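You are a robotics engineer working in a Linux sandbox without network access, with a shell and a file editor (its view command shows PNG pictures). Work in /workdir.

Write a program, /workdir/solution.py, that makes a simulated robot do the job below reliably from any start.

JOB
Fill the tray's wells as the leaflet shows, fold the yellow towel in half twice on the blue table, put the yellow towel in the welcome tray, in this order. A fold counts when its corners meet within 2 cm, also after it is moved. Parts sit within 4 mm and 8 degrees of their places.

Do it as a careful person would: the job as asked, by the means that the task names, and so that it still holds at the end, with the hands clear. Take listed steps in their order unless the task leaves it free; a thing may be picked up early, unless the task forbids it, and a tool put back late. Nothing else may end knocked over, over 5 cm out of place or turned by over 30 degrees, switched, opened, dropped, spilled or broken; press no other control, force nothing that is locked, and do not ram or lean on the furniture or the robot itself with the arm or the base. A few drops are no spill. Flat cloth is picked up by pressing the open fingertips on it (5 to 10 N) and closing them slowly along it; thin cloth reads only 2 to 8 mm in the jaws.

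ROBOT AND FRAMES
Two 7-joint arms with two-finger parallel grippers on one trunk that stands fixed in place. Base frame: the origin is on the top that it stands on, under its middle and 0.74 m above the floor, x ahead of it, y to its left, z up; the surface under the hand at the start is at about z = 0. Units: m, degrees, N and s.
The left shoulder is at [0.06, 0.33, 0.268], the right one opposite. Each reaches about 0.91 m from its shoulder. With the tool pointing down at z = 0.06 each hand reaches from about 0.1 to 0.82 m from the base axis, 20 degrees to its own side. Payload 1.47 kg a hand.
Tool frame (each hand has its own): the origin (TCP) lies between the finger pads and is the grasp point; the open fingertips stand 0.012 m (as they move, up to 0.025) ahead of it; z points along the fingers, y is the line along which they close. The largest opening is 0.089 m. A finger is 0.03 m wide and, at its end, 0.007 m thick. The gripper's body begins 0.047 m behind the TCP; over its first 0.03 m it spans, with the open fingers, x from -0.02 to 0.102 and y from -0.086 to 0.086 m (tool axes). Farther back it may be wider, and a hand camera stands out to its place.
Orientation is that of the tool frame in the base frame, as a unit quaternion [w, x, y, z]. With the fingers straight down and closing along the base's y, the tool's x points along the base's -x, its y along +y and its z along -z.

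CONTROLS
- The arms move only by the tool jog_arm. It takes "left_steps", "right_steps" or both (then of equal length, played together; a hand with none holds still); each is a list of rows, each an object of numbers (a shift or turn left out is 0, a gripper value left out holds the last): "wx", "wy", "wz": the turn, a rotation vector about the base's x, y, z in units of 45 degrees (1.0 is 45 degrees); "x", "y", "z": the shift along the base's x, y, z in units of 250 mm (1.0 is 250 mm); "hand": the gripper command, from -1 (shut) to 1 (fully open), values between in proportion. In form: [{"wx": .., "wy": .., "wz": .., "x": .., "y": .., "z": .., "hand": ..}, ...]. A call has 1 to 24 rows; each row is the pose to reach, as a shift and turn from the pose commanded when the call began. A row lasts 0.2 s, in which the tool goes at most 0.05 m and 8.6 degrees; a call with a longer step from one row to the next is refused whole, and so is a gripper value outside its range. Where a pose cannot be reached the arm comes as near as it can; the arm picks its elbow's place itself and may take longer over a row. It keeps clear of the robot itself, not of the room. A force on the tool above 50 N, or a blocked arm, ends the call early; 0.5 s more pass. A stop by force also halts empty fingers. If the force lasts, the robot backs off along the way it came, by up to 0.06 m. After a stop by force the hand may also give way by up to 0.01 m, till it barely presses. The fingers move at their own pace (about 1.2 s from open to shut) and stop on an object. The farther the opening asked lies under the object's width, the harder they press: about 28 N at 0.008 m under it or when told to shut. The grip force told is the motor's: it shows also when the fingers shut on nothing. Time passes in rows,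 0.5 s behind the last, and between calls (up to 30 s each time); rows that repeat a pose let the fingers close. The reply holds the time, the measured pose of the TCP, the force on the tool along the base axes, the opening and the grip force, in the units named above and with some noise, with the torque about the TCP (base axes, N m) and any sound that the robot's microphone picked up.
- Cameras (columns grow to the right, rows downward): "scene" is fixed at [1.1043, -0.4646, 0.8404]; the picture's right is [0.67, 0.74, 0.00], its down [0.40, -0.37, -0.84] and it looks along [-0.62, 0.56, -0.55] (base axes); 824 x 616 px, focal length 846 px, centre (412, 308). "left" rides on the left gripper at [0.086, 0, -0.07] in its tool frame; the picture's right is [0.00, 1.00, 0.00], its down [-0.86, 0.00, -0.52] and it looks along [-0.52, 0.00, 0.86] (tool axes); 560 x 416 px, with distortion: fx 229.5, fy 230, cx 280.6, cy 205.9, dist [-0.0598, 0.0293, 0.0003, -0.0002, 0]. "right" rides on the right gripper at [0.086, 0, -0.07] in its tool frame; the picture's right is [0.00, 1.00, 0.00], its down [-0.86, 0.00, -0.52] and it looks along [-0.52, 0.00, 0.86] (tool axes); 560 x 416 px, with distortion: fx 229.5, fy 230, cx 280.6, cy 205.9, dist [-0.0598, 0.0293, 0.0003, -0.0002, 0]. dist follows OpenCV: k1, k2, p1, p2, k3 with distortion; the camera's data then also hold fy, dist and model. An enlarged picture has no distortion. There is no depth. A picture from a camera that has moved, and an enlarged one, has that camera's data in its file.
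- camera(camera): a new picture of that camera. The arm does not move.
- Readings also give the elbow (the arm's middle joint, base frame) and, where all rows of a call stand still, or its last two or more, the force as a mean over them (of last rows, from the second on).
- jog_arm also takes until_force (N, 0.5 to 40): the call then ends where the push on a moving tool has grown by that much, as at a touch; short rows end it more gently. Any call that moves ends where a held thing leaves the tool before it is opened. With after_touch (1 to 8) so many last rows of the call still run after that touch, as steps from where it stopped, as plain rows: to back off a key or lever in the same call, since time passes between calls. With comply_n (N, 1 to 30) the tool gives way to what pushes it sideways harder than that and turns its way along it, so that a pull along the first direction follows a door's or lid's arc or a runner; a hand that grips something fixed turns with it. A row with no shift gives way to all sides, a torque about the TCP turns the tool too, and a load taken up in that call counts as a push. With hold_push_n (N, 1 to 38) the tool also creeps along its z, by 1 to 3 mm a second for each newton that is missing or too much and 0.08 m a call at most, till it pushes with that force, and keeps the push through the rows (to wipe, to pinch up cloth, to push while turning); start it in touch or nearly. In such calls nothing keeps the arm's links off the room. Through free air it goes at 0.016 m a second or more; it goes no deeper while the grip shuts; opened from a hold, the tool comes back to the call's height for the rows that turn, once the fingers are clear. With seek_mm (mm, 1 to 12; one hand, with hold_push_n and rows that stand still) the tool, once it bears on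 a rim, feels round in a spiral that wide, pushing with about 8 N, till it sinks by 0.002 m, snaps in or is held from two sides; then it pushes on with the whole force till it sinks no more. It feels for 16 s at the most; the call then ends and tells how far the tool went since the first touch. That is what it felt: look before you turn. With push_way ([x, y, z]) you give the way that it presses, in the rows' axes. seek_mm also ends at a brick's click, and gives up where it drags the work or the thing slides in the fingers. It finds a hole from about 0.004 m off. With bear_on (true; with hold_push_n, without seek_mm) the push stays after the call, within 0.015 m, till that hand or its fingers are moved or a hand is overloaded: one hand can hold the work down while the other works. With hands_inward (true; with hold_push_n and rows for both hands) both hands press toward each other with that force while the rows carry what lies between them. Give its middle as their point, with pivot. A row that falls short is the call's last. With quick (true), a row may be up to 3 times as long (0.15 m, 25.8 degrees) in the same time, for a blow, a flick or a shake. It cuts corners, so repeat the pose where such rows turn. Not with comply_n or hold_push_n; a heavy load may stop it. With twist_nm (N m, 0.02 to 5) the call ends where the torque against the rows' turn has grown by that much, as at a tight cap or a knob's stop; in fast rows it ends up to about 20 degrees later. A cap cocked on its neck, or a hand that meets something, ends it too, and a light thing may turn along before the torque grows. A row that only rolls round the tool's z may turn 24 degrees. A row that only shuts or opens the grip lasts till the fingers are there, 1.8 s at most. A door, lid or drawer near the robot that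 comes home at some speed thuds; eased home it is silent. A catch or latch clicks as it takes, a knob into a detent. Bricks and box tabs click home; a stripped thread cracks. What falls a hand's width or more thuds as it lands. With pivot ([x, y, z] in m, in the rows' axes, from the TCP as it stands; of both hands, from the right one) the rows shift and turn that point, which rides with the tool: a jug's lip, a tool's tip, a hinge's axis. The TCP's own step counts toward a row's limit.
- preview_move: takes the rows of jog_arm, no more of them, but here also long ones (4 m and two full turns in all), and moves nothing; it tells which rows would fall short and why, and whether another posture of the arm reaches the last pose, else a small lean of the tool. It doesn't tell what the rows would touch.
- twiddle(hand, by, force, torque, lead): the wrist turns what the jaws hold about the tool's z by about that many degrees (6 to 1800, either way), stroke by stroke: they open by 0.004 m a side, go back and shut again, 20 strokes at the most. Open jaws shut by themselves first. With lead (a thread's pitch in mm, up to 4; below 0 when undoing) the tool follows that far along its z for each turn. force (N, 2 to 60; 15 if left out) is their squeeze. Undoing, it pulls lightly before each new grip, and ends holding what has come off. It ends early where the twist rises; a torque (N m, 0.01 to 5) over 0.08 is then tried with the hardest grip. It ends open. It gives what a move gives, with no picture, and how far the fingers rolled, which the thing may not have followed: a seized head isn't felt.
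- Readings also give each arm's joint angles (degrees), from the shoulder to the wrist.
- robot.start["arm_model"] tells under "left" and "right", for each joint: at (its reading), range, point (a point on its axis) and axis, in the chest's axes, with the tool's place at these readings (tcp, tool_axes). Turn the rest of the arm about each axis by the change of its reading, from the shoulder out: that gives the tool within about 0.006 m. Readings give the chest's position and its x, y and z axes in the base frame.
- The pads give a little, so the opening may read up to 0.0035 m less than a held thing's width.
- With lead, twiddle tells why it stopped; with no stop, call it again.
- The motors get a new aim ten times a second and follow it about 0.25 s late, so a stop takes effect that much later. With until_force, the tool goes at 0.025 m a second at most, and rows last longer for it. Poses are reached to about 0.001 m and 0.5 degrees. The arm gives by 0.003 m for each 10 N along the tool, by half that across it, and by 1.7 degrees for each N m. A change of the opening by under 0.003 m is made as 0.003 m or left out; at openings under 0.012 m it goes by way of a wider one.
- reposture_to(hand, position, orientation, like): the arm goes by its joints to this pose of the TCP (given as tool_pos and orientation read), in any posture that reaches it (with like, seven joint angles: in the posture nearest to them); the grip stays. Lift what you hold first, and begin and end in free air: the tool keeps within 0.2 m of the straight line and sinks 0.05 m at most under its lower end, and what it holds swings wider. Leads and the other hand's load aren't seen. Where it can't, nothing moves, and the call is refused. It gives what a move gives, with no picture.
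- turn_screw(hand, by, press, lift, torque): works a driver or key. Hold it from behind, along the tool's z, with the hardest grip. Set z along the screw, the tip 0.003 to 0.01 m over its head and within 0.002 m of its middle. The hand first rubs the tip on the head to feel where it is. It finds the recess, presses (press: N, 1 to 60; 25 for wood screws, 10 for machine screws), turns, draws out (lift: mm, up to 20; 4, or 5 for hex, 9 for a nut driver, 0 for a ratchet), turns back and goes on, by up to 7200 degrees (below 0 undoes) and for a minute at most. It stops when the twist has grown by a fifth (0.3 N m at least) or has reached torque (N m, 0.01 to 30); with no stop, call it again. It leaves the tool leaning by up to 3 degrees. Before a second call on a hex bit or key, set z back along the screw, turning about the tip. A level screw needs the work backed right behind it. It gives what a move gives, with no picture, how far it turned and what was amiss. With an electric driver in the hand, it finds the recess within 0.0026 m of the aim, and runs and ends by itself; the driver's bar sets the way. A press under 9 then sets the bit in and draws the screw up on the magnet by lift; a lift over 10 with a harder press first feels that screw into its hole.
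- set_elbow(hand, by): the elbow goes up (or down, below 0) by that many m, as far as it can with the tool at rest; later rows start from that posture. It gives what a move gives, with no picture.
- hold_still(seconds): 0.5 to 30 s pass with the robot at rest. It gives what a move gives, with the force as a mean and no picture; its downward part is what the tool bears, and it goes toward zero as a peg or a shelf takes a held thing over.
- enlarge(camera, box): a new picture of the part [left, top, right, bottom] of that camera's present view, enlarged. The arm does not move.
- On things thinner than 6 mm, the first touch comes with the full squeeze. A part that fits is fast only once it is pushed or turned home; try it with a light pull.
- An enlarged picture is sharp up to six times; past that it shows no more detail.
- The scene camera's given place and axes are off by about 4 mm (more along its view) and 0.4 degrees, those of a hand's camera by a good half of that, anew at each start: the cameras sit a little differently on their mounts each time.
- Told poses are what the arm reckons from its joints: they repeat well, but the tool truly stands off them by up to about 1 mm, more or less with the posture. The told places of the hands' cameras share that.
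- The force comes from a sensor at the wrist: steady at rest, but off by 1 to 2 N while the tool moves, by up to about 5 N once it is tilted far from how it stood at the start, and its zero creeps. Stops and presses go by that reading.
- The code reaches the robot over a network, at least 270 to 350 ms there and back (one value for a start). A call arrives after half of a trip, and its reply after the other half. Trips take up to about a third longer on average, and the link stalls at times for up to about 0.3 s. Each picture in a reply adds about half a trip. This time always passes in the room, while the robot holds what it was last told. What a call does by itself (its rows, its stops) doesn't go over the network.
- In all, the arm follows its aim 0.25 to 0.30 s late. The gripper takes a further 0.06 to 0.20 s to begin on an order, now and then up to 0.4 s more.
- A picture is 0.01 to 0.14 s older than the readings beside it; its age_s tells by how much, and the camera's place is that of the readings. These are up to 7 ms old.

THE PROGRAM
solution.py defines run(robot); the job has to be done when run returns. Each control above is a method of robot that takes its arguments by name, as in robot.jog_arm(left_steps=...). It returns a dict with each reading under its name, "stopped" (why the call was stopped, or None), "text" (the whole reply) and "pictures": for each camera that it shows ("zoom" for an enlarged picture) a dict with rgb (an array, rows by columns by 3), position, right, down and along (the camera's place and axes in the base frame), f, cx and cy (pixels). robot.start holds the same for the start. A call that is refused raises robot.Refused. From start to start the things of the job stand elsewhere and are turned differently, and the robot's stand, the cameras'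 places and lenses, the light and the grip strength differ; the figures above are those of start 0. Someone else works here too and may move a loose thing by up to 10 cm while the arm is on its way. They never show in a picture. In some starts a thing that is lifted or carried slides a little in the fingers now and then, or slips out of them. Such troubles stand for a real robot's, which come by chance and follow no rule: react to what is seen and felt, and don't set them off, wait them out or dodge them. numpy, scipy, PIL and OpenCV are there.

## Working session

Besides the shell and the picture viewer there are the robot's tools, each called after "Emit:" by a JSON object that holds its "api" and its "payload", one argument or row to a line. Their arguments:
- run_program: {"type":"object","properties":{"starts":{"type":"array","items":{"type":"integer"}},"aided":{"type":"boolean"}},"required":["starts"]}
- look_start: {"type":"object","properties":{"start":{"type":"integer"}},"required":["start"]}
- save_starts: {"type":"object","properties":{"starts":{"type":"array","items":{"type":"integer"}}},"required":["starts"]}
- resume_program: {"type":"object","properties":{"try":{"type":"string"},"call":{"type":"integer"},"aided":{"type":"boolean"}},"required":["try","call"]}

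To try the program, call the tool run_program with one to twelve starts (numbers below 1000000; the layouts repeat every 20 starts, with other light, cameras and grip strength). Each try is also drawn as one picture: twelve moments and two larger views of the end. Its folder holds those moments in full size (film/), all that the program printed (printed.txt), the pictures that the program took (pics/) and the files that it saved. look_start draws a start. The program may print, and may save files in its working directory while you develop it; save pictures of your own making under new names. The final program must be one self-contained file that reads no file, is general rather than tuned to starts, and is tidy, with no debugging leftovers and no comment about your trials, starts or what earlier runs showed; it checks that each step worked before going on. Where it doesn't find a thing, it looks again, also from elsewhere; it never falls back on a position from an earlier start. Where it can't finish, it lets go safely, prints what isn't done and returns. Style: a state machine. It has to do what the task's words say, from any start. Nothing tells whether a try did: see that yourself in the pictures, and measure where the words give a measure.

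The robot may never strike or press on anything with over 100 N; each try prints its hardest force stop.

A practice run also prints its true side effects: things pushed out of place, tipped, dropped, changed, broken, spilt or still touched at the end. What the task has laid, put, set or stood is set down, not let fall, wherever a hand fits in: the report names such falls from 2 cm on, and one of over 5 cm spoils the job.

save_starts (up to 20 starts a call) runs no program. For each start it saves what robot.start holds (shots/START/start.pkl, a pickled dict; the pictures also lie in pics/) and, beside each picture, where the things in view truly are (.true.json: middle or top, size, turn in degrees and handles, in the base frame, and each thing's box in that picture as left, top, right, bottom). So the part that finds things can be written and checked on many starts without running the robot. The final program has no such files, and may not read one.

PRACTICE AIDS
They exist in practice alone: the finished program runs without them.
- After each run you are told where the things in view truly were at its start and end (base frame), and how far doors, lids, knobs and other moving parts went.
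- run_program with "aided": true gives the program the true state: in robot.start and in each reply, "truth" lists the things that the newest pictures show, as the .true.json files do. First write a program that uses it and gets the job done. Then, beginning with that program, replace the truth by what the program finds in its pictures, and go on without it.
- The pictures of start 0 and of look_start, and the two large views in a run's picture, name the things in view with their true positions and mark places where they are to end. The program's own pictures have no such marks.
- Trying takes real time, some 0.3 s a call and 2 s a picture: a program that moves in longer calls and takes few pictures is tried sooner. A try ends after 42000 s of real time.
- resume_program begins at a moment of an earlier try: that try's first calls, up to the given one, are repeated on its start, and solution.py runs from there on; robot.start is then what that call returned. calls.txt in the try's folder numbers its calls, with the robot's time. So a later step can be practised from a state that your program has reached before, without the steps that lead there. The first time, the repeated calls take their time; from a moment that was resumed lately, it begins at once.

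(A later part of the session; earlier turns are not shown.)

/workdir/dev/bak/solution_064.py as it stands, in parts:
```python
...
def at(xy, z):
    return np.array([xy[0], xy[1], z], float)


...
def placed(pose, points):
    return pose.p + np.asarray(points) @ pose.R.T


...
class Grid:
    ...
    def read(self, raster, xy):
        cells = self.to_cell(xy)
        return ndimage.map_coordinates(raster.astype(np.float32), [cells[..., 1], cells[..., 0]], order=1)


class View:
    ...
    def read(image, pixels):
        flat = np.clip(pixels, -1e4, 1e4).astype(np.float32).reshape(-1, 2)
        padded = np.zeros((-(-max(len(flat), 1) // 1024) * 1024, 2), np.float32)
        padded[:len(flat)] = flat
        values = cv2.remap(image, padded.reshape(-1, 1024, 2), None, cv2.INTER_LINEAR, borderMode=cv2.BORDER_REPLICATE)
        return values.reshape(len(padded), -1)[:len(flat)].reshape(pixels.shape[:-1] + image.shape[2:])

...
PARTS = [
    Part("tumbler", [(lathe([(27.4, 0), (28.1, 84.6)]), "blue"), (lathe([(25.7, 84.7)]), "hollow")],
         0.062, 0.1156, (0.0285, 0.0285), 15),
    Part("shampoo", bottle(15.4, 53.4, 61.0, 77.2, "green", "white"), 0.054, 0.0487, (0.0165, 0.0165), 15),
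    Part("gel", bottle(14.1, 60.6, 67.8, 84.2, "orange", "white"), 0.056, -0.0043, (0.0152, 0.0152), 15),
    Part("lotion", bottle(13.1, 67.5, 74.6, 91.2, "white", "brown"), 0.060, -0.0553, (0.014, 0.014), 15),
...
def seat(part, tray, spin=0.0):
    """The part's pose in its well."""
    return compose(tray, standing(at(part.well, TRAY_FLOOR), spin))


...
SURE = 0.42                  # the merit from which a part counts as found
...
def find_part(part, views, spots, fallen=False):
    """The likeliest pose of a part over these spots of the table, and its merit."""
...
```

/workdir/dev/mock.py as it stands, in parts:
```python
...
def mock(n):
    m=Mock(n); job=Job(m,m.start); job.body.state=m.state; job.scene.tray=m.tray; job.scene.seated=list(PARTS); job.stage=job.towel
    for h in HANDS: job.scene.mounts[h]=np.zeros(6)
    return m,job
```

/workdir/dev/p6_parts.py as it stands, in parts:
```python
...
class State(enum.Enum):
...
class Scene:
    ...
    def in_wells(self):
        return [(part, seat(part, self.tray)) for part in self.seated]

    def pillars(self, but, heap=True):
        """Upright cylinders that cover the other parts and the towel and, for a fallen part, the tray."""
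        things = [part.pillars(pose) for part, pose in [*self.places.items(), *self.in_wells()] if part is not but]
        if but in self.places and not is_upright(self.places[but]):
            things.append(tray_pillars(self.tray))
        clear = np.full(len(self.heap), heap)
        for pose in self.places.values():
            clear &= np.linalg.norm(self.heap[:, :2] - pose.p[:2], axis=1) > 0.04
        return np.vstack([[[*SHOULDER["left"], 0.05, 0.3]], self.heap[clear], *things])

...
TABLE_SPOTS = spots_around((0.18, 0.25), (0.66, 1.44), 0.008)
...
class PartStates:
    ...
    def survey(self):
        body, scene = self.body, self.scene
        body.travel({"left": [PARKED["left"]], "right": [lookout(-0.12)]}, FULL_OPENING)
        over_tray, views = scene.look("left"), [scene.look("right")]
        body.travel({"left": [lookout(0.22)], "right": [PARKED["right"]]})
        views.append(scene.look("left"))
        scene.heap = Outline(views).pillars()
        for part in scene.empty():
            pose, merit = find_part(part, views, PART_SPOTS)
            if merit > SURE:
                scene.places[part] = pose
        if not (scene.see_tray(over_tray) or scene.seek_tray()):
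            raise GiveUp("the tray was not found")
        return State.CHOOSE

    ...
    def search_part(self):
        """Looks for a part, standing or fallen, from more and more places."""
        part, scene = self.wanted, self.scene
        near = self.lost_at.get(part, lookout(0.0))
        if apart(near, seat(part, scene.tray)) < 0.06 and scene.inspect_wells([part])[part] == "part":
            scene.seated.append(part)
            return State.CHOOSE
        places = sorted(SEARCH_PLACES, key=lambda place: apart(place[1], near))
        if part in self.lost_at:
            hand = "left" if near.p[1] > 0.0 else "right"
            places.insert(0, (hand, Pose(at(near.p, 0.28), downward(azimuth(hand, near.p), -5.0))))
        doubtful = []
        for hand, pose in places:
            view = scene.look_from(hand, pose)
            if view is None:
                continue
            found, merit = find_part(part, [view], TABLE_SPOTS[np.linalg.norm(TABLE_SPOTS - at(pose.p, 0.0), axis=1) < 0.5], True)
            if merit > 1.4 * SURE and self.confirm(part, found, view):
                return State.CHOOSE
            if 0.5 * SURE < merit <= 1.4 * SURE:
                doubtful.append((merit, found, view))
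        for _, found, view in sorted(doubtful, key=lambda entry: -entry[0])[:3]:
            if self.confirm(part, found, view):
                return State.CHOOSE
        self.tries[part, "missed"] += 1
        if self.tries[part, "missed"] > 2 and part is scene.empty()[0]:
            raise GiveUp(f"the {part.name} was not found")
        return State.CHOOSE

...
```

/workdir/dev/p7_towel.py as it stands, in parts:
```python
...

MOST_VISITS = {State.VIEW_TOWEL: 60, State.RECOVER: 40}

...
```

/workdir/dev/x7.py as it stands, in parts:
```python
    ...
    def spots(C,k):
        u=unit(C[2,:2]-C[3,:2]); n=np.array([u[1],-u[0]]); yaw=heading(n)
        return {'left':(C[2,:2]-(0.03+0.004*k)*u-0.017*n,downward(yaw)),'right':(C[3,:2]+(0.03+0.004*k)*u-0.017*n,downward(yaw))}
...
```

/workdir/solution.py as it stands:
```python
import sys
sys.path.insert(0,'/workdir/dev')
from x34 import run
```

```bash
cd /workdir/dev; cat o0.txt | tail -3; python3 - <<'E'
import re
s=open('p6_parts.py').read()
s=s.replace('''    def pillars(self, but, heap=True):
''','''    def is_taken(self, spots):
        """Which of these spots lie at a part that is already in its well."""
        seats = np.reshape([pose.p for _, pose in self.in_wells()], (-1, 3))
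        return (np.linalg.norm(spots[..., None, :2] - seats[:, :2], axis=-1) < 0.025).any(-1)

    def pillars(self, but, heap=True):
''')
s=s.replace('''        doubtful = []
        for hand, pose in places:''','''        doubtful, spots = [], TABLE_SPOTS[~scene.is_taken(TABLE_SPOTS)]
        for hand, pose in places:''')
s=s.replace("find_part(part, [view], TABLE_SPOTS[np.linalg.norm(TABLE_SPOTS - at(pose.p, 0.0), axis=1) < 0.5], True)","find_part(part, [view], spots[np.linalg.norm(spots - at(pose.p, 0.0), axis=1) < 0.5], True)")
s=s.replace('''                if merit > SURE:
                    scene.places[part], self.second_views[part] = found, view
                return merit > SURE
''','''                if merit <= SURE or scene.is_taken(placed(found, part.middle)):
                    return False
                scene.places[part], self.second_views[part] = found, view
                return True
''')
open('p6_parts.py','w').write(s)
s=open('p7_towel.py').read()
s=s.replace("MOST_VISITS = {State.VIEW_TOWEL: 60,","MOST_VISITS = {State.VIEW_TOWEL: 90,")
open('p7_towel.py','w').write(s)
E
python3 build.py; diff <(sed -n '1,2820p' bak/solution_064.py) ../solution.py; python3 - <<'E'
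from mock import *
m,job=mock(3); sc=job.scene
for k in (0,2):
    sc.seated=PARTS[:k]; print(sc.is_taken(TABLE_SPOTS).sum(),TABLE_SPOTS.shape,sc.is_taken(seat(PARTS[1],sc.tray).p),sc.is_taken(seat(PARTS[2],sc.tray).p))
E
```

```text
0 shampoo [ 0.136 -0.079] 195 TAKE soap gap tray 0.476 feet 0.060 0
1 tumbler [0.254 0.086] 66 TAKE shampoo gap tray 0.390 feet 0.155 0
N 120
lines 2826 unused [] longest 136
dups set()
1672a1673,1677
>     def is_taken(self, spots):
>         """Which of these spots lie at a part that is already in its well."""
>         seats = np.reshape([pose.p for _, pose in self.in_wells()], (-1, 3))
>         return (np.linalg.norm(spots[..., None, :2] - seats[:, :2], axis=-1) < 0.025).any(-1)
> 
1849c1854
<         doubtful = []
---
>         doubtful, spots = [], TABLE_SPOTS[~scene.is_taken(TABLE_SPOTS)]
1854c1859
<             found, merit = find_part(part, [view], TABLE_SPOTS[np.linalg.norm(TABLE_SPOTS - at(pose.p, 0.0), axis=1) < 0.5], True)
---
>             found, merit = find_part(part, [view], spots[np.linalg.norm(spots - at(pose.p, 0.0), axis=1) < 0.5], True)
1876,1878c1881,1884
<                 if merit > SURE:
<                     scene.places[part], self.second_views[part] = found, view
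<                 return merit > SURE
---
>                 if merit <= SURE or scene.is_taken(placed(found, part.middle)):
>                     return False
>                 scene.places[part], self.second_views[part] = found, view
>                 return True
2761c2767
< MOST_VISITS = {State.VIEW_TOWEL: 60, State.RECOVER: 40}
---
> MOST_VISITS = {State.VIEW_TOWEL: 90, State.RECOVER: 40}
0 (15023, 3) False False
59 (15023, 3) True False
```

```bash
cd /workdir/dev; cat p2_view.py p3b_fit.py | tail -n +3; sed -n 1,27p p3_things.py
```

```text
# ----------------------------------------------------------------------------
# Pictures
# ----------------------------------------------------------------------------

CAMERA_IN_TOOL = np.array([0.086, 0.0, -0.07])


class Grid:
    """A raster on a level plane: columns along u, rows along v (u turned left)."""

    def __init__(self, middle, size, cell, angle=0.0):
        self.cell = cell
        self.axes = np.array([direction(angle), direction(angle + 90.0)])
        self.shape = (int(size[1] / cell) + 1, int(size[0] / cell) + 1)
        self.origin = np.asarray(middle, float)[:2] - (np.array(self.shape[::-1]) - 1) * cell / 2 @ self.axes

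    def to_xy(self, cells):
        return self.origin + np.asarray(cells, float) * self.cell @ self.axes

    def to_cell(self, xy):
        return (np.asarray(xy, float)[..., :2] - self.origin) @ self.axes.T / self.cell

    def points(self, z):
        xy = self.to_xy(np.stack(np.meshgrid(np.arange(self.shape[1]), np.arange(self.shape[0])), -1))
        return np.dstack([xy, np.full(self.shape, z)])

    def read(self, raster, xy):
        cells = self.to_cell(xy)
        return ndimage.map_coordinates(raster.astype(np.float32), [cells[..., 1], cells[..., 0]], order=1)


class View:
    """A picture with its camera. Colours are told relative to the table's blue."""

    def __init__(self, picture, mount=None, usual_table_colour=(108.0, 131.0, 151.0)):
        self.told_position = np.array(picture["position"], float)
        told = np.array([picture["right"], picture["down"], picture["along"]], float)
        self.told_axes = Rotation.from_matrix(told).as_matrix()
        self.focal = np.array([picture["f"], picture.get("fy", picture["f"])])
        self.centre = np.array([picture["cx"], picture["cy"]])
        self.dist = picture.get("dist")
        self.remount(np.zeros(6) if mount is None else mount)
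        self.rgb = cv2.GaussianBlur(picture["rgb"].astype(np.float32), (0, 0), 0.7) + 4.0
        self.size = np.array(self.rgb.shape[1::-1])
        self.table_colour = self.find_table_colour(usual_table_colour)
        self.shades = (self.rgb / self.table_colour.mean()).astype(np.float32)
        red, green, blue = np.moveaxis(np.log(self.rgb / self.table_colour), 2, 0)
        # warmth, greenness and lightness; all three are 0 on the table
        self.tones = np.dstack([red - blue, green - (red + blue) / 2, (red + green + blue) / 3]).astype(np.float32)
        self.likeness = {}

    def colour(self, *names):
        """For each pixel, how well it fits any of these colours."""
        if names not in self.likeness:
            self.likeness[names] = np.max([COLOURS[name](*np.moveaxis(self.tones, 2, 0)) for name in names], 0)
        return self.likeness[names]

    def remount(self, mount):
        """Corrects the told camera place by a shift (m) and a turn (degrees) in its own axes."""
        self.position = self.told_position + mount[:3] @ self.told_axes
        self.axes = turn(mount[3:]) @ self.told_axes

    def find_table_colour(self, usual):
        spots = Grid((0.25, 0.25), (0.5, 1.2), 0.008).points(0.0).reshape(-1, 3)
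        colours = self.sample(self.rgb, spots[self.sees(spots)])
        colours = colours[(colours[:, 2] > 1.1 * colours[:, 0]) & (colours[:, 2] > 50)]
        return np.median(colours, 0) if len(colours) > 20 else np.array(usual)

    def project(self, points):
        local = (np.asarray(points, float) - self.position) @ self.axes.T
        plane = local[..., :2] / np.maximum(local[..., 2:], 1e-3)
        if self.dist is not None:
            k1, k2, p1, p2, k3 = self.dist
            x, y = plane[..., 0], plane[..., 1]
            r = np.minimum(x * x + y * y, 4.0)
            plane = np.stack([x * k + 2 * p1 * x * y + p2 * (r + 2 * x * x),
                              y * k + p1 * (r + 2 * y * y) + 2 * p2 * x * y], -1)
        return plane * self.focal + self.centre - 0.5

    def rays(self, pixels):
        plane = (np.asarray(pixels, float) + 0.5 - self.centre) / self.focal
        if self.dist is not None:
            plane = cv2.undistortPoints(plane.reshape(-1, 1, 2), np.eye(3), np.array(self.dist, float)).reshape(plane.shape)
        return np.concatenate([plane, np.ones(plane.shape[:-1] + (1,))], -1) @ self.axes

    def on_level(self, pixels, z):
        rays = self.rays(pixels)
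        return self.position + rays * ((z - self.position[2]) / np.minimum(rays[..., 2:], -1e-3))

    def sees(self, points, border=2):
        pixels = self.project(points)
        ahead = (np.asarray(points) - self.position) @ self.axes[2] > 0.02
        return ahead & np.all((pixels >= border) & (pixels <= self.size - 1 - border), -1)

    @staticmethod
    def read(image, pixels):
        flat = np.clip(pixels, -1e4, 1e4).astype(np.float32).reshape(-1, 2)
        padded = np.zeros((-(-max(len(flat), 1) // 1024) * 1024, 2), np.float32)
        padded[:len(flat)] = flat
        values = cv2.remap(image, padded.reshape(-1, 1024, 2), None, cv2.INTER_LINEAR, borderMode=cv2.BORDER_REPLICATE)
        return values.reshape(len(padded), -1)[:len(flat)].reshape(pixels.shape[:-1] + image.shape[2:])

    def sample(self, image, points):
        return self.read(image, self.project(points))


def ramp(values, zero, one):
    return np.clip((values - zero) / (one - zero), 0.0, 1.0)


def band(values, low, high, soft):
    return ramp(values, low - soft, low) * ramp(values, high + soft, high)


# How well a pixel's warmth w, greenness g and lightness l fit each colour, from 0 to 1.
COLOURS = {
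    "table": lambda w, g, l: band(w, -0.2, 0.14, 0.06) * band(g, -0.05, 0.05, 0.03),
    "blue": lambda w, g, l: ramp(w, 0.3, 0.2) * band(g - 0.3 * np.minimum(w, 0) + 0.05 * np.maximum(l, 0), 0.052, 0.2, 0.025),
    "hollow": lambda w, g, l: COLOURS["blue"](w, g, l) * ramp(l, 0.2, -0.1),
    "green": lambda w, g, l: ramp(g, 0.18, 0.27) * ramp(w, 0.75, 0.6),
    "orange": lambda w, g, l: ramp(w, 1.15, 1.35) * ramp(g, 0.18, 0.11),
    "pink": lambda w, g, l: ramp(g, -0.075, -0.115) * band(w, 0.38, 0.68, 0.12),
    "brown": lambda w, g, l: ramp(g, 0.0, -0.04) * band(w, 0.85, 1.3, 0.2) * ramp(l, 0.2, 0.0),
    "label": lambda w, g, l: band(g, -0.07, 0.03, 0.04) * band(w, 0.33, 0.6, 0.12),
    "white": lambda w, g, l: COLOURS["label"](w, g, l) * ramp(l, -0.5, 0.0),
    "oak": lambda w, g, l: band(w, 0.75, 1.6, 0.15) * band(g, -0.01, 0.11, 0.04),
    "yellow": lambda w, g, l: ramp(w, 0.6, 0.8) * ramp(g - 0.07 * w, 0.04, 0.08),
    "stripe": lambda w, g, l: band(w, 0.27, 0.7, 0.08) * band(g, -0.06, 0.2, 0.03) * ramp(l, -0.45, -0.25),
    "black": lambda w, g, l: ramp(l, -0.8, -1.0) * band(w, 0.1, 0.7, 0.1),
}


def disc(radius):
    return cv2.getStructuringElement(cv2.MORPH_ELLIPSE, (2 * int(radius) + 1,) * 2)


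def largest_blob(mask):
    count, labels, stats, _ = cv2.connectedComponentsWithStats(mask.astype(np.uint8))
    if count < 2:
        return np.zeros(mask.shape, bool)
    return labels == 1 + np.argmax(stats[1:, cv2.CC_STAT_AREA])
from p3_things import *
#<
# ----------------------------------------------------------------------------
# Fitting outlines to the edges in pictures
# ----------------------------------------------------------------------------

def hulls(view, part, pose):
    """The outlines of a part's pieces as (model points, pixels), the nearest piece first."""
    outlines = []
    for points, _ in sorted(part.pieces, key=lambda piece: np.linalg.norm(placed(pose, piece[0].mean(0)) - view.position)):
        pixels = view.project(placed(pose, points)).astype(np.float32)
        order = cv2.convexHull(pixels, clockwise=False, returnPoints=False)[:, 0]
        outlines.append((points[order], pixels[order]))
    return outlines


def depth_inside(pixels, hull):
    """How far (px) each pixel lies inside a convex outline."""
    sides = np.roll(hull, -1, 0) - hull
    sides = sides / np.maximum(np.linalg.norm(sides, axis=1, keepdims=True), 1e-6)
    offsets = pixels[:, None] - hull
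    return (sides[:, 0] * offsets[..., 1] - sides[:, 1] * offsets[..., 0]).min(1)


def beads(points, pixels, spacing):
    """Evenly spaced points of a closed outline, with their outward normals in the picture."""
    points, pixels = np.vstack([points, points[:1]]), np.vstack([pixels, pixels[:1]])
    way = np.concatenate([[0.0], np.cumsum(np.linalg.norm(np.diff(pixels, axis=0), axis=1))])
    marks = np.linspace(0, way[-1], int(np.clip(way[-1] / spacing, 12, 160)), endpoint=False)
    sides = np.diff(pixels, axis=0)[np.searchsorted(way, marks, "right") - 1]
    normals = sides[:, ::-1] * [1, -1] / np.maximum(np.linalg.norm(sides, axis=1, keepdims=True), 1e-6)
    return np.stack([np.interp(marks, way, column) for column in points.T], 1), normals


def uncovered(view, pose, points, normals, covers):
    pixels = view.project(placed(pose, points))
    keep = view.sees(placed(pose, points), 3)
    for hull in covers:
        keep &= depth_inside(pixels, hull) < -1.5
    return points[keep], normals[keep]


def part_sketch(part):
    def sketch(view, pose):
        found, covers = [], []
        for points, pixels in hulls(view, part, pose):
            found.append(uncovered(view, pose, *beads(points, pixels, 2.5), covers))
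            covers.append(pixels)
        return np.vstack([f[0] for f in found]), np.vstack([f[1] for f in found])
    return sketch


def well_rim(part):
    if part.is_round:
        flat = direction(np.arange(0.0, 360.0, 5.0)).T
    else:
        flat = np.array([[1, 1], [-1, 1], [-1, -1], [1, -1]])
    return np.hstack([part.well + flat * part.well_half, np.full((len(flat), 1), WELL_TOP)])


def wells_sketch(parts, in_the_way=()):
    """The rims of these parts' wells, less what the (part, pose) pairs hide."""
    def sketch(view, pose):
        covers = [pixels for thing in in_the_way for _, pixels in hulls(view, *thing)]
        found = []
        for part in parts:
            rim = well_rim(part)[::-1]
            found.append(uncovered(view, pose, *beads(rim, view.project(placed(pose, rim)), 2.0), covers))
        return np.vstack([f[0] for f in found]), np.vstack([f[1] for f in found])
    return sketch


def find_edges(view, pixels, normals, reach, dark_inside):
    """Along each normal, the offset (px) and strength of the likeliest edge."""
    offsets = np.arange(-reach - 1.0, reach + 1.01, 0.5)
    profile = view.read(view.shades, pixels[:, None] + offsets[:, None] * normals[:, None])
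    steps = profile[:, 2:] - profile[:, :-2]
    strength = np.maximum(steps.sum(2), 0.0) / 1.7 if dark_inside else np.linalg.norm(steps, axis=2)
    before, middle, after = strength[:, :-2], strength[:, 1:-1], strength[:, 2:]
    offsets = offsets[2:-2]
    merit = np.sqrt(middle) * ((middle >= before) & (middle > after)) * np.exp(-0.7 * (offsets / reach) ** 2)
    best = (np.arange(len(pixels)), merit.argmax(1))
    bend = np.maximum(2 * middle[best] - before[best] - after[best], 1e-6)
    between = np.clip((after[best] - before[best]) / (2 * bend), -0.5, 0.5)
    return offsets[best[1]] + 0.5 * between, middle[best] * (merit[best] > 0)


def nudged(pose, change, axes, pivot):
    """The pose shifted (mm) along and turned (degrees) about the columns of `axes`."""
    R = turn(axes @ change[3:])
    return Pose(pivot + R @ (pose.p - pivot) + axes @ change[:3] / 1000, R @ pose.R)


def fit_outline(views, sketch, guess, slack, reaches, axes=np.eye(3), pivot=None, dark_inside=False):
    """Fits a pose to the edges. `slack` is how far (mm, degrees) it may be off along and about the axes.

    Returns the pose and the share of the outline that lies on an edge.
    """
    slack = np.array(slack, float)
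    pivot = guess.p if pivot is None else pivot
    scaled, support = np.zeros(6), 0.0
    for reach in reaches:
        pose, matches = nudged(guess, scaled * slack, axes, pivot), []
        for view in views:
            points, normals = sketch(view, pose)
            if len(points) >= 6:
                pixels = view.project(placed(pose, points))
                px_per_mm = view.focal[0] / np.linalg.norm(placed(pose, points).mean(0) - view.position) / 1000
                offsets, strength = find_edges(view, pixels, normals, max(2.0, np.round(reach * px_per_mm)), dark_inside)
                matches.append((view, points, normals, pixels + offsets[:, None] * normals, np.minimum(strength / 0.05, 1.0)))
        if not matches:
            return guess, 0.0

        def misses(u):
            moved = nudged(guess, u * slack, axes, pivot)
            return np.concatenate([((view.project(placed(moved, points)) - edges) * normals).sum(1)
                                   for view, points, normals, edges, _ in matches])

        trust = np.concatenate([match[4] for match in matches])
        tolerance = 0.4 + 0.25 * reach
        for _ in range(4):
            miss = misses(scaled)
            J = np.stack([(misses(scaled + 0.01 * e) - miss) / 0.01 for e in np.eye(6)], 1)
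            weights = trust / (1 + (miss / tolerance) ** 2) ** 2
            scaled = scaled - np.linalg.solve(J.T @ (weights[:, None] * J) + np.eye(6), J.T @ (weights * miss) + scaled)
        support = float(np.mean(trust * (np.abs(misses(scaled)) < 1.0)))
    return nudged(guess, scaled * slack, axes, pivot), support


# The outline of an open fingertip as its hand's camera sees it: x, y beyond the pad's face, z (tool frame).
FINGERTIP = np.array([[0.015, 0.0079, 0.002], [0.015, 0.0079, 0.012], [0.015, 0.002, 0.012],
                      [0.0135, 0.0, 0.0115], [-0.0135, 0.0, 0.0115], [-0.0135, 0.0, -0.02]])


def find_mount(view, tool, opening):
    """How far a hand's camera sits off its told place, from where it sees the open fingertips."""
    def sketch(view, pose):
        found = []
        for side in (1, -1):
            corners = ((FINGERTIP + [0.0, opening / 2 + 0.0004, 0.0]) * [1, side, 1])[::side]
            for a, b in zip(corners, corners[1:]):
                ends = view.project(placed(pose, [a, b]))
                count = int(np.linalg.norm(ends[1] - ends[0]) / 1.5)
                normal = unit(ends[1] - ends[0])[::-1] * [-1, 1]
                found += [(point, normal) for point in np.linspace(a, b, count + 2)[1:-1]]
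        return tuple(map(np.array, zip(*found)))

    dimmed = copy.copy(view)
    dimmed.shades = np.minimum(view.shades, 0.6)
    fits = [fit_outline([dimmed], sketch, Pose(tool.p + tool.R @ start, tool.R), [4, 4, 4, 0.01, 0.01, 0.01],
                        (5, 3, 2, 1, 1), dark_inside=True)
            for start in ([0, 0, 0], [0.004, 0, 0], [-0.004, 0, 0], [0, 0.004, 0], [0, -0.004, 0], [0, 0, 0.005], [0, 0, -0.005])]
    seen, support = max(fits, key=lambda fit: fit[1])
    return view.told_axes @ (tool.p - seen.p), support
from p2_view import *
#<
# ----------------------------------------------------------------------------
# The parts and the tray
# ----------------------------------------------------------------------------

TRAY_HALF = np.array([0.15, 0.16])
RIM_TOP, WELL_TOP, TRAY_FLOOR = 0.034, 0.030, 0.006
WELL_ROW = -0.104            # the wells' x in the tray's frame
BED_MIDDLE = 0.038           # the x of the towel's compartment


def lathe(profile):
    """Points of a body turned about z, from its (radius, z) profile in mm."""
    circle = direction(np.arange(0.0, 360.0, 7.5)).T
    return np.array([[*(radius * c), z] for radius, z in profile for c in circle]) / 1000


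def bottle(radius, shoulder, neck, top, colour, cap_colour):
    """A bottle's body and cap, from its measures in mm."""
    body = [(radius, 0.0), (radius, shoulder), (0.7 * radius + 2.9, 0.4 * shoulder + 0.6 * neck), (9.6, neck)]
    return [(lathe(body), colour), (lathe([(9.1, neck), (9.1, top - 0.7), (8.4, top)]), cap_colour)]


def rounded_box(size, radius):
    """Points of a box with rounded edges that stands on z = 0, from its size in mm."""
    ways = np.array([unit(way) for way in itertools.product((0, 1, 2), repeat=3) if any(way)])
```

```bash
cd /workdir/dev; cp ../solution.py bak/solution_final1.py; grep -n "open(\|sys\.\|Logged\|truth\|pickle" ../solution.py; md5sum ../solution.py
```

```text
aaeed0d2fe3c61d60ae818b1d886ed85  ../solution.py
```

Emit:
{"api": "run_program", "payload": {
  "starts": [65,66,67,69,70,71,73,74,75,76,77,78],
  "aided": false
}}

```text
start 65: the program ran to its end; ended at 585 s after 315 calls; force stops 0; side effects: none; picture: runs/067_start65/film.png
truly, at the start (base frame, m): oak welcome tray middle [0.248, 0.593, 0.017], turned -104.0 degrees; blue tooth tumbler middle [0.211, -0.018, 0.043], turned -99.0 degrees; little shampoo bottle middle [0.409, 0.096, 0.039], turned -29.0 degrees; little gel bottle middle [0.424, 0.011, 0.043], turned -124.0 degrees; little lotion bottle middle [0.479, 0.168, 0.046], turned 62.0 degrees; wrapped rose soap middle [0.411, -0.125, 0.031], turned -126.0 degrees; yellow towel middle [0.298, 0.215, 0.022], its own corners [[0.217, 0.152, 0.008], [0.317, 0.3, 0.003], [0.284, 0.246, 0.063], [0.374, 0.067, 0.003]], 25% lying open; blue table top [0.17, 0.3, 0.0], turned 90.0 degrees; welcome tray top [0.239, 0.556, 0.006], turned -104.0 degrees
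truly, at the end (base frame, m): oak welcome tray middle [0.248, 0.593, 0.017], turned -104.0 degrees; blue tooth tumbler middle [0.387, 0.665, 0.049], turned 130.0 degrees; little shampoo bottle middle [0.322, 0.682, 0.045], turned 158.0 degrees; little gel bottle middle [0.27, 0.695, 0.049], turned 89.0 degrees; little lotion bottle middle [0.222, 0.708, 0.052], turned -104.0 degrees; wrapped rose soap middle [0.169, 0.721, 0.037], turned 76.0 degrees; yellow towel middle [0.241, 0.549, 0.018], its own corners [[0.342, 0.454, 0.02], [0.346, 0.457, 0.015], [0.344, 0.461, 0.009], [0.34, 0.461, 0.026]], 26% lying open; blue table top [0.17, 0.3, 0.0], turned 90.0 degrees; welcome tray top [0.239, 0.556, 0.006], turned -104.0 degrees; welcome tray leaflet middle [-0.065, 0.691, 0.133], turned 91.0 degrees
TAKE: stopped in row 7 (left hand): the held thing left the tool
After the first fold the corners lie about 0.6 cm apart.
After the first fold the corners lie about 0.9 cm apart.
After the second fold the corners lie about 0.8 cm apart.
After the way into the tray the corners lie about 0.7 cm apart.
The wells are filled, and the towel lies folded in the tray.

start 66: the program ran to its end; ended at 660 s after 363 calls; force stops 0; side effects: none; picture: runs/067_start66/film.png
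truly, at the start (base frame, m): oak welcome tray middle [0.242, 0.632, 0.017], turned 163.0 degrees; blue tooth tumbler middle [0.408, -0.07, 0.043], turned 44.0 degrees; little shampoo bottle middle [0.212, 0.071, 0.039], turned -161.0 degrees; little gel bottle middle [0.145, -0.098, 0.043], turned 16.0 degrees; little lotion bottle middle [0.351, 0.041, 0.046], turned 17.0 degrees; wrapped rose soap middle [0.185, -0.17, 0.031], turned 57.0 degrees; yellow towel middle [0.278, 0.205, 0.021], its own corners [[0.192, 0.15, 0.009], [0.3, 0.291, 0.003], [0.306, 0.214, 0.054], [0.347, 0.059, 0.003]], 26% lying open; welcome tray top [0.206, 0.644, 0.006], turned 163.0 degrees
truly, at the end (base frame, m): oak welcome tray middle [0.243, 0.633, 0.017], turned 163.0 degrees; blue tooth tumbler middle [0.307, 0.491, 0.049], turned 159.0 degrees; little shampoo bottle middle [0.327, 0.556, 0.045], turned -32.0 degrees; little gel bottle middle [0.344, 0.606, 0.049], turned 160.0 degrees; little lotion bottle middle [0.358, 0.655, 0.052], turned 135.0 degrees; wrapped rose soap middle [0.374, 0.707, 0.037], turned 163.0 degrees; yellow towel middle [0.204, 0.648, 0.018], its own corners [[0.306, 0.743, 0.021], [0.31, 0.739, 0.016], [0.305, 0.736, 0.009], [0.306, 0.736, 0.026]], 26% lying open; blue table top [0.17, 0.3, 0.0], turned 90.0 degrees; welcome tray top [0.206, 0.644, 0.006], turned 163.0 degrees; welcome tray leaflet middle [-0.064, 0.67, 0.133], turned 90.0 degrees
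After the first fold the corners lie about 0.2 cm apart.
After the first fold the corners lie about 1.3 cm apart.
After the second fold the corners lie about 0.7 cm apart.
After the second fold the corners lie about 0.5 cm apart.
After the way into the tray the corners lie about 0.5 cm apart.
The wells are filled, and the towel lies folded in the tray.

start 67: the program ran to its end; ended at 590 s after 299 calls; force stops 0; side effects: none; picture: runs/067_start67/film.png
truly, at the start (base frame, m): oak welcome tray middle [0.259, 0.708, 0.017], turned -23.0 degrees; blue tooth tumbler middle [0.122, -0.016, 0.043], turned -131.0 degrees; little shampoo bottle middle [0.467, 0.086, 0.039], turned 137.0 degrees; little gel bottle middle [0.47, -0.152, 0.043], turned -100.0 degrees; little lotion bottle middle [0.299, 0.036, 0.046], turned -69.0 degrees; wrapped rose soap middle [0.261, -0.236, 0.031], turned -153.0 degrees; yellow towel middle [0.303, 0.251, 0.022], its own corners [[0.211, 0.206, 0.009], [0.332, 0.335, 0.003], [0.331, 0.266, 0.062], [0.358, 0.098, 0.003]], 26% lying open; blue table top [0.17, 0.3, 0.0], turned 90.0 degrees; welcome tray top [0.294, 0.693, 0.006], turned -23.0 degrees
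truly, at the end (base frame, m): oak welcome tray middle [0.258, 0.707, 0.017], turned -23.0 degrees; blue tooth tumbler middle [0.207, 0.855, 0.049], turned 144.0 degrees; little shampoo bottle middle [0.182, 0.793, 0.045], turned 39.0 degrees; little gel bottle middle [0.161, 0.745, 0.049], turned -157.0 degrees; little lotion bottle middle [0.141, 0.698, 0.052], turned -133.0 degrees; wrapped rose soap middle [0.12, 0.647, 0.037], turned 157.0 degrees; yellow towel middle [0.291, 0.696, 0.018], its own corners [[0.186, 0.603, 0.022], [0.181, 0.609, 0.018], [0.186, 0.613, 0.01], [0.186, 0.609, 0.028]], 26% lying open; blue table top [0.17, 0.3, 0.0], turned 90.0 degrees; welcome tray top [0.293, 0.693, 0.006], turned -23.0 degrees; welcome tray leaflet middle [-0.066, 0.626, 0.133], turned 90.0 degrees
After the first fold the corners lie about 0.0 cm apart.
After the first fold the corners lie about 1.2 cm apart.
After the second fold the corners lie about 0.4 cm apart.
After the way into the tray the corners lie about 1.0 cm apart.
The wells are filled, and the towel lies folded in the tray.

start 69: the program ran to its end; ended at 1023 s after 548 calls; force stops 0; side effects: none; picture: runs/067_start69/film.png
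truly, at the start (base frame, m): oak welcome tray middle [0.269, 0.603, 0.017], turned 64.0 degrees; blue tooth tumbler middle [0.433, -0.142, 0.043], turned -74.0 degrees; little shampoo bottle middle [0.258, -0.081, 0.039], turned -115.0 degrees; little gel bottle middle [0.422, -0.034, 0.043], turned 27.0 degrees; little lotion bottle middle [0.129, -0.217, 0.046], turned 49.0 degrees; wrapped rose soap middle [0.22, -0.148, 0.031], turned -147.0 degrees; yellow towel middle [0.325, 0.119, 0.022], its own corners [[0.245, 0.055, 0.008], [0.335, 0.207, 0.003], [0.346, 0.136, 0.061], [0.407, -0.02, 0.003]], 26% lying open; blue table top [0.17, 0.2, 0.0], turned 90.0 degrees; welcome tray top [0.286, 0.637, 0.006], turned 64.0 degrees
truly, at the end (base frame, m): oak welcome tray middle [0.269, 0.603, 0.017], turned 64.0 degrees; blue tooth tumbler middle [0.119, 0.561, 0.049], turned -49.0 degrees; little shampoo bottle middle [0.18, 0.531, 0.045], turned -71.0 degrees; little gel bottle middle [0.227, 0.508, 0.049], turned 47.0 degrees; little lotion bottle middle [0.273, 0.485, 0.052], turned 67.0 degrees; wrapped rose soap middle [0.321, 0.461, 0.037], turned -117.0 degrees; yellow towel middle [0.286, 0.641, 0.018], its own corners [[0.365, 0.534, 0.03], [0.365, 0.533, 0.009], [0.365, 0.531, 0.015], [0.373, 0.527, 0.018]], 27% lying open; blue table top [0.17, 0.2, 0.0], turned 90.0 degrees; welcome tray top [0.286, 0.637, 0.006], turned 64.0 degrees; welcome tray leaflet middle [-0.061, 0.631, 0.133], turned 91.0 degrees
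After the first fold the corners lie about 1.9 cm apart.
DRAW_OUT: the right arm has no safe way there
After the first fold the corners lie about 0.0 cm apart.
After the first fold the corners lie about 0.7 cm apart.
After the second fold the corners lie about 1.6 cm apart.
After the way into the tray the corners lie about 0.9 cm apart.
The wells are filled, and the towel lies folded in the tray.

start 70: the program ran to its end; ended at 950 s after 490 calls; force stops 0; side effects: none; picture: runs/067_start70/film.png
truly, at the start (base frame, m): oak welcome tray middle [0.308, 0.49, 0.017], turned -172.0 degrees; blue tooth tumbler middle [0.097, -0.13, 0.043], turned 95.0 degrees; little shampoo bottle middle [0.194, -0.315, 0.039], turned 138.0 degrees; little gel bottle middle [0.225, 0.0, 0.043], turned 18.0 degrees; little lotion bottle middle [0.015, -0.127, 0.046], turned -110.0 degrees; wrapped rose soap middle [0.422, -0.265, 0.031], turned -115.0 degrees; yellow towel middle [0.331, 0.113, 0.022], its own corners [[0.246, 0.057, 0.009], [0.351, 0.199, 0.003], [0.34, 0.132, 0.067], [0.403, -0.032, 0.003]], 26% lying open; blue table top [0.17, 0.2, 0.0], turned 90.0 degrees; welcome tray top [0.271, 0.485, 0.006], turned -172.0 degrees
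truly, at the end (base frame, m): oak welcome tray middle [0.309, 0.491, 0.017], turned -172.0 degrees; blue tooth tumbler middle [0.427, 0.39, 0.049], turned 155.0 degrees; little shampoo bottle middle [0.418, 0.456, 0.045], turned -73.0 degrees; little gel bottle middle [0.412, 0.51, 0.049], turned 177.0 degrees; little lotion bottle middle [0.404, 0.56, 0.052], turned 9.0 degrees; wrapped rose soap middle [0.397, 0.614, 0.037], turned 8.0 degrees; yellow towel middle [0.277, 0.485, 0.018], its own corners [[0.316, 0.612, 0.009], [0.321, 0.61, 0.03], [0.318, 0.617, 0.021], [0.32, 0.619, 0.015]], 26% lying open; blue table top [0.17, 0.2, 0.0], turned 90.0 degrees; welcome tray top [0.271, 0.486, 0.006], turned -172.0 degrees
After the first fold the corners lie about 1.2 cm apart.
After the first fold the corners lie about 1.3 cm apart.
After the second fold the corners lie about 1.7 cm apart.
SPREAD: the left arm has no safe way there
SPREAD: the left arm has no safe way there
SPREAD: the left arm has no safe way there
After the first fold the corners lie about 0.7 cm apart.
After the first fold the corners lie about 1.4 cm apart.
After the second fold the corners lie about 1.1 cm apart.
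After the way into the tray the corners lie about 1.1 cm apart.
The wells are filled, and the towel lies folded in the tray.

start 71: the program ran to its end; ended at 1048 s after 536 calls; force stops 0; side effects: none; picture: runs/067_start71/film.png
truly, at the start (base frame, m): oak welcome tray middle [0.277, 0.674, 0.017], turned 71.0 degrees; blue tooth tumbler middle [0.058, 0.103, 0.043], turned 22.0 degrees; little shampoo bottle middle [0.057, -0.23, 0.039], turned -120.0 degrees; little gel bottle middle [0.178, -0.194, 0.043], turned -112.0 degrees; little lotion bottle middle [0.467, 0.098, 0.046], turned 123.0 degrees; wrapped rose soap middle [0.138, 0.051, 0.031], turned -73.0 degrees; yellow towel middle [0.278, 0.285, 0.022], its own corners [[0.211, 0.203, 0.009], [0.272, 0.373, 0.003], [0.281, 0.31, 0.063], [0.389, 0.167, 0.003]], 26% lying open; blue table top [0.17, 0.3, 0.0], turned 90.0 degrees; welcome tray top [0.289, 0.71, 0.006], turned 71.0 degrees
truly, at the end (base frame, m): oak welcome tray middle [0.277, 0.673, 0.017], turned 71.0 degrees; blue tooth tumbler middle [0.133, 0.614, 0.049], turned 75.0 degrees; little shampoo bottle middle [0.196, 0.592, 0.045], turned -161.0 degrees; little gel bottle middle [0.246, 0.573, 0.049], turned -27.0 degrees; little lotion bottle middle [0.295, 0.557, 0.052], turned 134.0 degrees; wrapped rose soap middle [0.346, 0.539, 0.037], turned 70.0 degrees; yellow towel middle [0.285, 0.708, 0.018], its own corners [[0.188, 0.806, 0.021], [0.189, 0.811, 0.016], [0.193, 0.807, 0.009], [0.198, 0.811, 0.028]], 26% lying open; blue table top [0.17, 0.3, 0.0], turned 90.0 degrees; welcome tray top [0.289, 0.709, 0.006], turned 71.0 degrees; welcome tray leaflet middle [-0.056, 0.636,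 0.133], turned 92.0 degrees
After the first fold the corners lie about 0.2 cm apart.
After the first fold the corners lie about 0.7 cm apart.
After the second fold the corners lie about 2.3 cm apart.
After the first fold the corners lie about 0.4 cm apart.
After the first fold the corners lie about 1.1 cm apart.
After the second fold the corners lie about 0.9 cm apart.
After the second fold the corners lie about 0.9 cm apart.
After the way into the tray the corners lie about 0.9 cm apart.
The wells are filled, and the towel lies folded in the tray.

start 73: the program ran to its end; ended at 658 s after 349 calls; force stops 0; side effects: none; picture: runs/067_start73/film.png
truly, at the start (base frame, m): oak welcome tray middle [0.267, 0.703, 0.017], turned 8.0 degrees; blue tooth tumbler middle [0.44, -0.139, 0.043], turned -30.0 degrees; little shampoo bottle middle [0.325, -0.061, 0.039], turned 120.0 degrees; little gel bottle middle [0.428, 0.032, 0.043], turned 80.0 degrees; little lotion bottle middle [0.353, -0.204, 0.046], turned -16.0 degrees; wrapped rose soap middle [0.476, 0.057, 0.031], turned 74.0 degrees; yellow towel middle [0.368, 0.192, 0.023], its own corners [[0.289, 0.128, 0.009], [0.384, 0.276, 0.003], [0.38, 0.21, 0.065], [0.447, 0.05, 0.003]], 25% lying open; blue table top [0.17, 0.3, 0.0], turned 90.0 degrees; welcome tray top [0.304, 0.709, 0.006], turned 8.0 degrees
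truly, at the end (base frame, m): oak welcome tray middle [0.267, 0.703, 0.017], turned 8.0 degrees; blue tooth tumbler middle [0.147, 0.804, 0.049], turned -69.0 degrees; little shampoo bottle middle [0.157, 0.737, 0.045], turned 100.0 degrees; little gel bottle middle [0.166, 0.685, 0.049], turned 17.0 degrees; little lotion bottle middle [0.172, 0.634, 0.052], turned -32.0 degrees; wrapped rose soap middle [0.179, 0.579, 0.037], turned 8.0 degrees; yellow towel middle [0.298, 0.718, 0.018], its own corners [[0.249, 0.587, 0.024], [0.253, 0.587, 0.018], [0.254, 0.587, 0.01], [0.253, 0.593, 0.029]], 26% lying open; blue table top [0.17, 0.3, 0.0], turned 90.0 degrees; welcome tray top [0.304, 0.709, 0.006], turned 8.0 degrees; welcome tray leaflet middle [-0.057, 0.731, 0.133], turned 89.0 degrees
After the first fold the corners lie about 0.5 cm apart.
After the first fold the corners lie about 1.2 cm apart.
After the second fold the corners lie about 0.7 cm apart.
After the way into the tray the corners lie about 0.5 cm apart.
The wells are filled, and the towel lies folded in the tray.

start 74: the program ran to its end; ended at 483 s after 262 calls; force stops 0; side effects: none; picture: runs/067_start74/film.png
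truly, at the start (base frame, m): oak welcome tray middle [0.291, 0.633, 0.017], turned 66.0 degrees; blue tooth tumbler middle [0.177, -0.103, 0.043], turned 90.0 degrees; little shampoo bottle middle [0.229, -0.011, 0.039], turned -170.0 degrees; little gel bottle middle [0.094, -0.015, 0.043], turned 9.0 degrees; little lotion bottle middle [0.334, -0.135, 0.046], turned 171.0 degrees; wrapped rose soap middle [0.445, -0.029, 0.031], turned -55.0 degrees; yellow towel middle [0.285, 0.247, 0.022], its own corners [[0.215, 0.169, 0.009], [0.28, 0.336, 0.003], [0.279, 0.275, 0.068], [0.397, 0.128, 0.003]], 26% lying open; blue table top [0.17, 0.3, 0.0], turned 90.0 degrees; welcome tray top [0.306, 0.668, 0.006], turned 66.0 degrees
truly, at the end (base frame, m): oak welcome tray middle [0.291, 0.633, 0.017], turned 66.0 degrees; blue tooth tumbler middle [0.143, 0.586, 0.049], turned 149.0 degrees; little shampoo bottle middle [0.204, 0.558, 0.045], turned -124.0 degrees; little gel bottle middle [0.252, 0.536, 0.049], turned 13.0 degrees; little lotion bottle middle [0.299, 0.515, 0.052], turned -159.0 degrees; wrapped rose soap middle [0.348, 0.493, 0.037], turned -114.0 degrees; yellow towel middle [0.312, 0.675, 0.018], its own corners [[0.23, 0.791, 0.022], [0.223, 0.78, 0.015], [0.228, 0.778, 0.009], [0.235, 0.788, 0.028]], 27% lying open; blue table top [0.17, 0.3, 0.0], turned 90.0 degrees; welcome tray top [0.306, 0.668, 0.006], turned 66.0 degrees; welcome tray leaflet middle [-0.046, 0.699, 0.133], turned 89.0 degrees
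After the first fold the corners lie about 0.5 cm apart.
After the first fold the corners lie about 1.3 cm apart.
After the second fold the corners lie about 0.8 cm apart.
After the way into the tray the corners lie about 1.4 cm apart.
The wells are filled, and the towel lies folded in the tray.

start 75: the program ran to its end; ended at 589 s after 320 calls; force stops 0; side effects: none; picture: runs/067_start75/film.png
truly, at the start (base frame, m): oak welcome tray middle [0.271, 0.617, 0.017], turned -125.0 degrees; blue tooth tumbler middle [0.369, -0.002, 0.043], turned 28.0 degrees; little shampoo bottle middle [0.119, 0.052, 0.039], turned -55.0 degrees; little gel bottle middle [0.172, -0.123, 0.043], turned 168.0 degrees; little lotion bottle middle [0.38, -0.089, 0.046], turned -133.0 degrees; wrapped rose soap middle [0.308, -0.125, 0.031], turned 90.0 degrees; yellow towel middle [0.27, 0.221, 0.022], its own corners [[0.19, 0.161, 0.009], [0.289, 0.306, 0.003], [0.283, 0.238, 0.066], [0.344, 0.077, 0.003]], 25% lying open; welcome tray top [0.25, 0.586, 0.006], turned -125.0 degrees
truly, at the end (base frame, m): oak welcome tray middle [0.271, 0.617, 0.017], turned -125.0 degrees; blue tooth tumbler middle [0.426, 0.636, 0.049], turned -174.0 degrees; little shampoo bottle middle [0.371, 0.675, 0.045], turned -168.0 degrees; little gel bottle middle [0.328, 0.705, 0.049], turned 25.0 degrees; little lotion bottle middle [0.285, 0.735, 0.052], turned 65.0 degrees; wrapped rose soap middle [0.239, 0.765, 0.037], turned -125.0 degrees; yellow towel middle [0.239, 0.583, 0.018], its own corners [[0.303, 0.466, 0.033], [0.304, 0.464, 0.009], [0.307, 0.462, 0.015], [0.307, 0.459, 0.02]], 26% lying open; blue table top [0.17, 0.3, 0.0], turned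 90.0 degrees; welcome tray top [0.25, 0.586, 0.006], turned -125.0 degrees; welcome tray leaflet middle [-0.064, 0.67, 0.133], turned 90.0 degrees
After the first fold the corners lie about 0.0 cm apart.
After the first fold the corners lie about 0.9 cm apart.
After the second fold the corners lie about 1.0 cm apart.
After the way into the tray the corners lie about 0.7 cm apart.
The wells are filled, and the towel lies folded in the tray.

start 76: the program ran to its end; ended at 522 s after 275 calls; force stops 0; side effects: none; picture: runs/067_start76/film.png
truly, at the start (base frame, m): oak welcome tray middle [0.244, 0.663, 0.017], turned -13.0 degrees; blue tooth tumbler middle [0.191, -0.031, 0.043], turned 49.0 degrees; little shampoo bottle middle [0.366, -0.19, 0.039], turned -7.0 degrees; little gel bottle middle [0.293, -0.228, 0.043], turned 1.0 degrees; little lotion bottle middle [0.428, 0.33, 0.046], turned 33.0 degrees; wrapped rose soap middle [0.201, -0.158, 0.031], turned 164.0 degrees; yellow towel middle [0.276, 0.247, 0.022], its own corners [[0.206, 0.172, 0.009], [0.276, 0.337, 0.003], [0.279, 0.273, 0.064], [0.379, 0.121, 0.003]], 26% lying open; blue table top [0.17, 0.3, 0.0], turned 90.0 degrees; welcome tray top [0.281, 0.655, 0.006], turned -13.0 degrees
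truly, at the end (base frame, m): oak welcome tray middle [0.244, 0.663, 0.017], turned -13.0 degrees; blue tooth tumbler middle [0.168, 0.798, 0.049], turned -5.0 degrees; little shampoo bottle middle [0.153, 0.733, 0.045], turned -73.0 degrees; little gel bottle middle [0.143, 0.682, 0.049], turned -43.0 degrees; little lotion bottle middle [0.131, 0.631, 0.052], turned -52.0 degrees; wrapped rose soap middle [0.119, 0.579, 0.037], turned -13.0 degrees; yellow towel middle [0.283, 0.654, 0.018], its own corners [[0.37, 0.765, 0.021], [0.367, 0.766, 0.015], [0.366, 0.76, 0.009], [0.375, 0.752, 0.027]], 26% lying open; blue table top [0.17, 0.3, 0.0], turned 90.0 degrees; welcome tray top [0.281, 0.655, 0.006], turned -13.0 degrees; welcome tray leaflet middle [-0.057, 0.677, 0.133], turned 90.0 degrees
After the first fold the corners lie about 0.6 cm apart.
After the first fold the corners lie about 1.1 cm apart.
After the second fold the corners lie about 1.2 cm apart.
After the way into the tray the corners lie about 1.5 cm apart.
The wells are filled, and the towel lies folded in the tray.

start 77: the program ran to its end; ended at 736 s after 377 calls; force stops 0; side effects: none; picture: runs/067_start77/film.png
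truly, at the start (base frame, m): oak welcome tray middle [0.237, 0.612, 0.017], turned 14.0 degrees; blue tooth tumbler middle [0.198, 0.092, 0.043], turned -134.0 degrees; little shampoo bottle middle [0.081, -0.111, 0.039], turned 133.0 degrees; little gel bottle middle [0.116, 0.08, 0.043], turned -37.0 degrees; little lotion bottle middle [0.111, -0.165, 0.046], turned 15.0 degrees; wrapped rose soap middle [0.452, -0.171, 0.031], turned -16.0 degrees; yellow towel middle [0.298, 0.215, 0.022], its own corners [[0.217, 0.152, 0.008], [0.317, 0.299, 0.003], [0.284, 0.246, 0.063], [0.374, 0.067, 0.003]], 25% lying open; welcome tray top [0.274, 0.621, 0.006], turned 14.0 degrees
truly, at the end (base frame, m): oak welcome tray middle [0.237, 0.612, 0.017], turned 14.0 degrees; blue tooth tumbler middle [0.107, 0.699, 0.049], turned -156.0 degrees; little shampoo bottle middle [0.124, 0.634, 0.045], turned 131.0 degrees; little gel bottle middle [0.137, 0.583, 0.049], turned -36.0 degrees; little lotion bottle middle [0.15, 0.534, 0.052], turned -180.0 degrees; wrapped rose soap middle [0.163, 0.48, 0.037], turned 15.0 degrees; yellow towel middle [0.275, 0.623, 0.018], its own corners [[0.317, 0.755, 0.021], [0.311, 0.761, 0.016], [0.31, 0.754, 0.01], [0.314, 0.751, 0.028]], 26% lying open; blue table top [0.17, 0.3, 0.0], turned 90.0 degrees; welcome tray top [0.274, 0.622, 0.006], turned 14.0 degrees; welcome tray leaflet middle [-0.064, 0.67, 0.133], turned 90.0 degrees
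SEAT: stopped in row 4 (left hand): the held thing left the tool
SEAT: stopped in row 9 (left hand): the held thing left the tool
After the first fold the corners lie about 0.4 cm apart.
After the first fold the corners lie about 1.2 cm apart.
After the second fold the corners lie about 0.8 cm apart.
After the second fold the corners lie about 0.6 cm apart.
After the way into the tray the corners lie about 1.1 cm apart.
The wells are filled, and the towel lies folded in the tray.

start 78: the program ran to its end; ended at 788 s after 421 calls; force stops 0; side effects: none; picture: runs/067_start78/film.png
truly, at the start (base frame, m): oak welcome tray middle [0.266, 0.591, 0.017], turned -77.0 degrees; blue tooth tumbler middle [0.226, 0.0, 0.043], turned 136.0 degrees; little shampoo bottle middle [0.402, -0.003, 0.039], turned 85.0 degrees; little gel bottle middle [0.339, -0.134, 0.043], turned -49.0 degrees; little lotion bottle middle [0.212, 0.119, 0.046], turned 17.0 degrees; yellow towel middle [0.27, 0.196, 0.025], its own corners [[0.199, 0.174, 0.004], [0.293, 0.278, 0.003], [0.248, 0.229, 0.074], [0.352, 0.054, 0.003]], 22% lying open; blue table top [0.17, 0.3, 0.0], turned 90.0 degrees; welcome tray top [0.275, 0.554, 0.006], turned -77.0 degrees
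truly, at the end (base frame, m): oak welcome tray middle [0.267, 0.591, 0.017], turned -77.0 degrees; blue tooth tumbler middle [0.355, 0.719, 0.049], turned 22.0 degrees; little shampoo bottle middle [0.289, 0.704, 0.045], turned -41.0 degrees; little gel bottle middle [0.239, 0.692, 0.049], turned -161.0 degrees; little lotion bottle middle [0.188, 0.68, 0.052], turned -13.0 degrees; wrapped rose soap middle [0.136, 0.668, 0.037], turned 103.0 degrees; yellow towel middle [0.278, 0.549, 0.018], its own corners [[0.408, 0.511, 0.032], [0.406, 0.516, 0.009], [0.412, 0.516, 0.015], [0.413, 0.511, 0.02]], 26% lying open; blue table top [0.17, 0.3, 0.0], turned 90.0 degrees; welcome tray top [0.275, 0.554, 0.006], turned -77.0 degrees; welcome tray leaflet middle [-0.047, 0.679, 0.133], turned 88.0 degrees
After the first fold the corners lie about 0.6 cm apart.
After the first fold the corners lie about 0.9 cm apart.
After the second fold the corners lie about 0.8 cm apart.
After the way into the tray the corners lie about 0.2 cm apart.
The wells are filled, and the towel lies folded in the tray.
```

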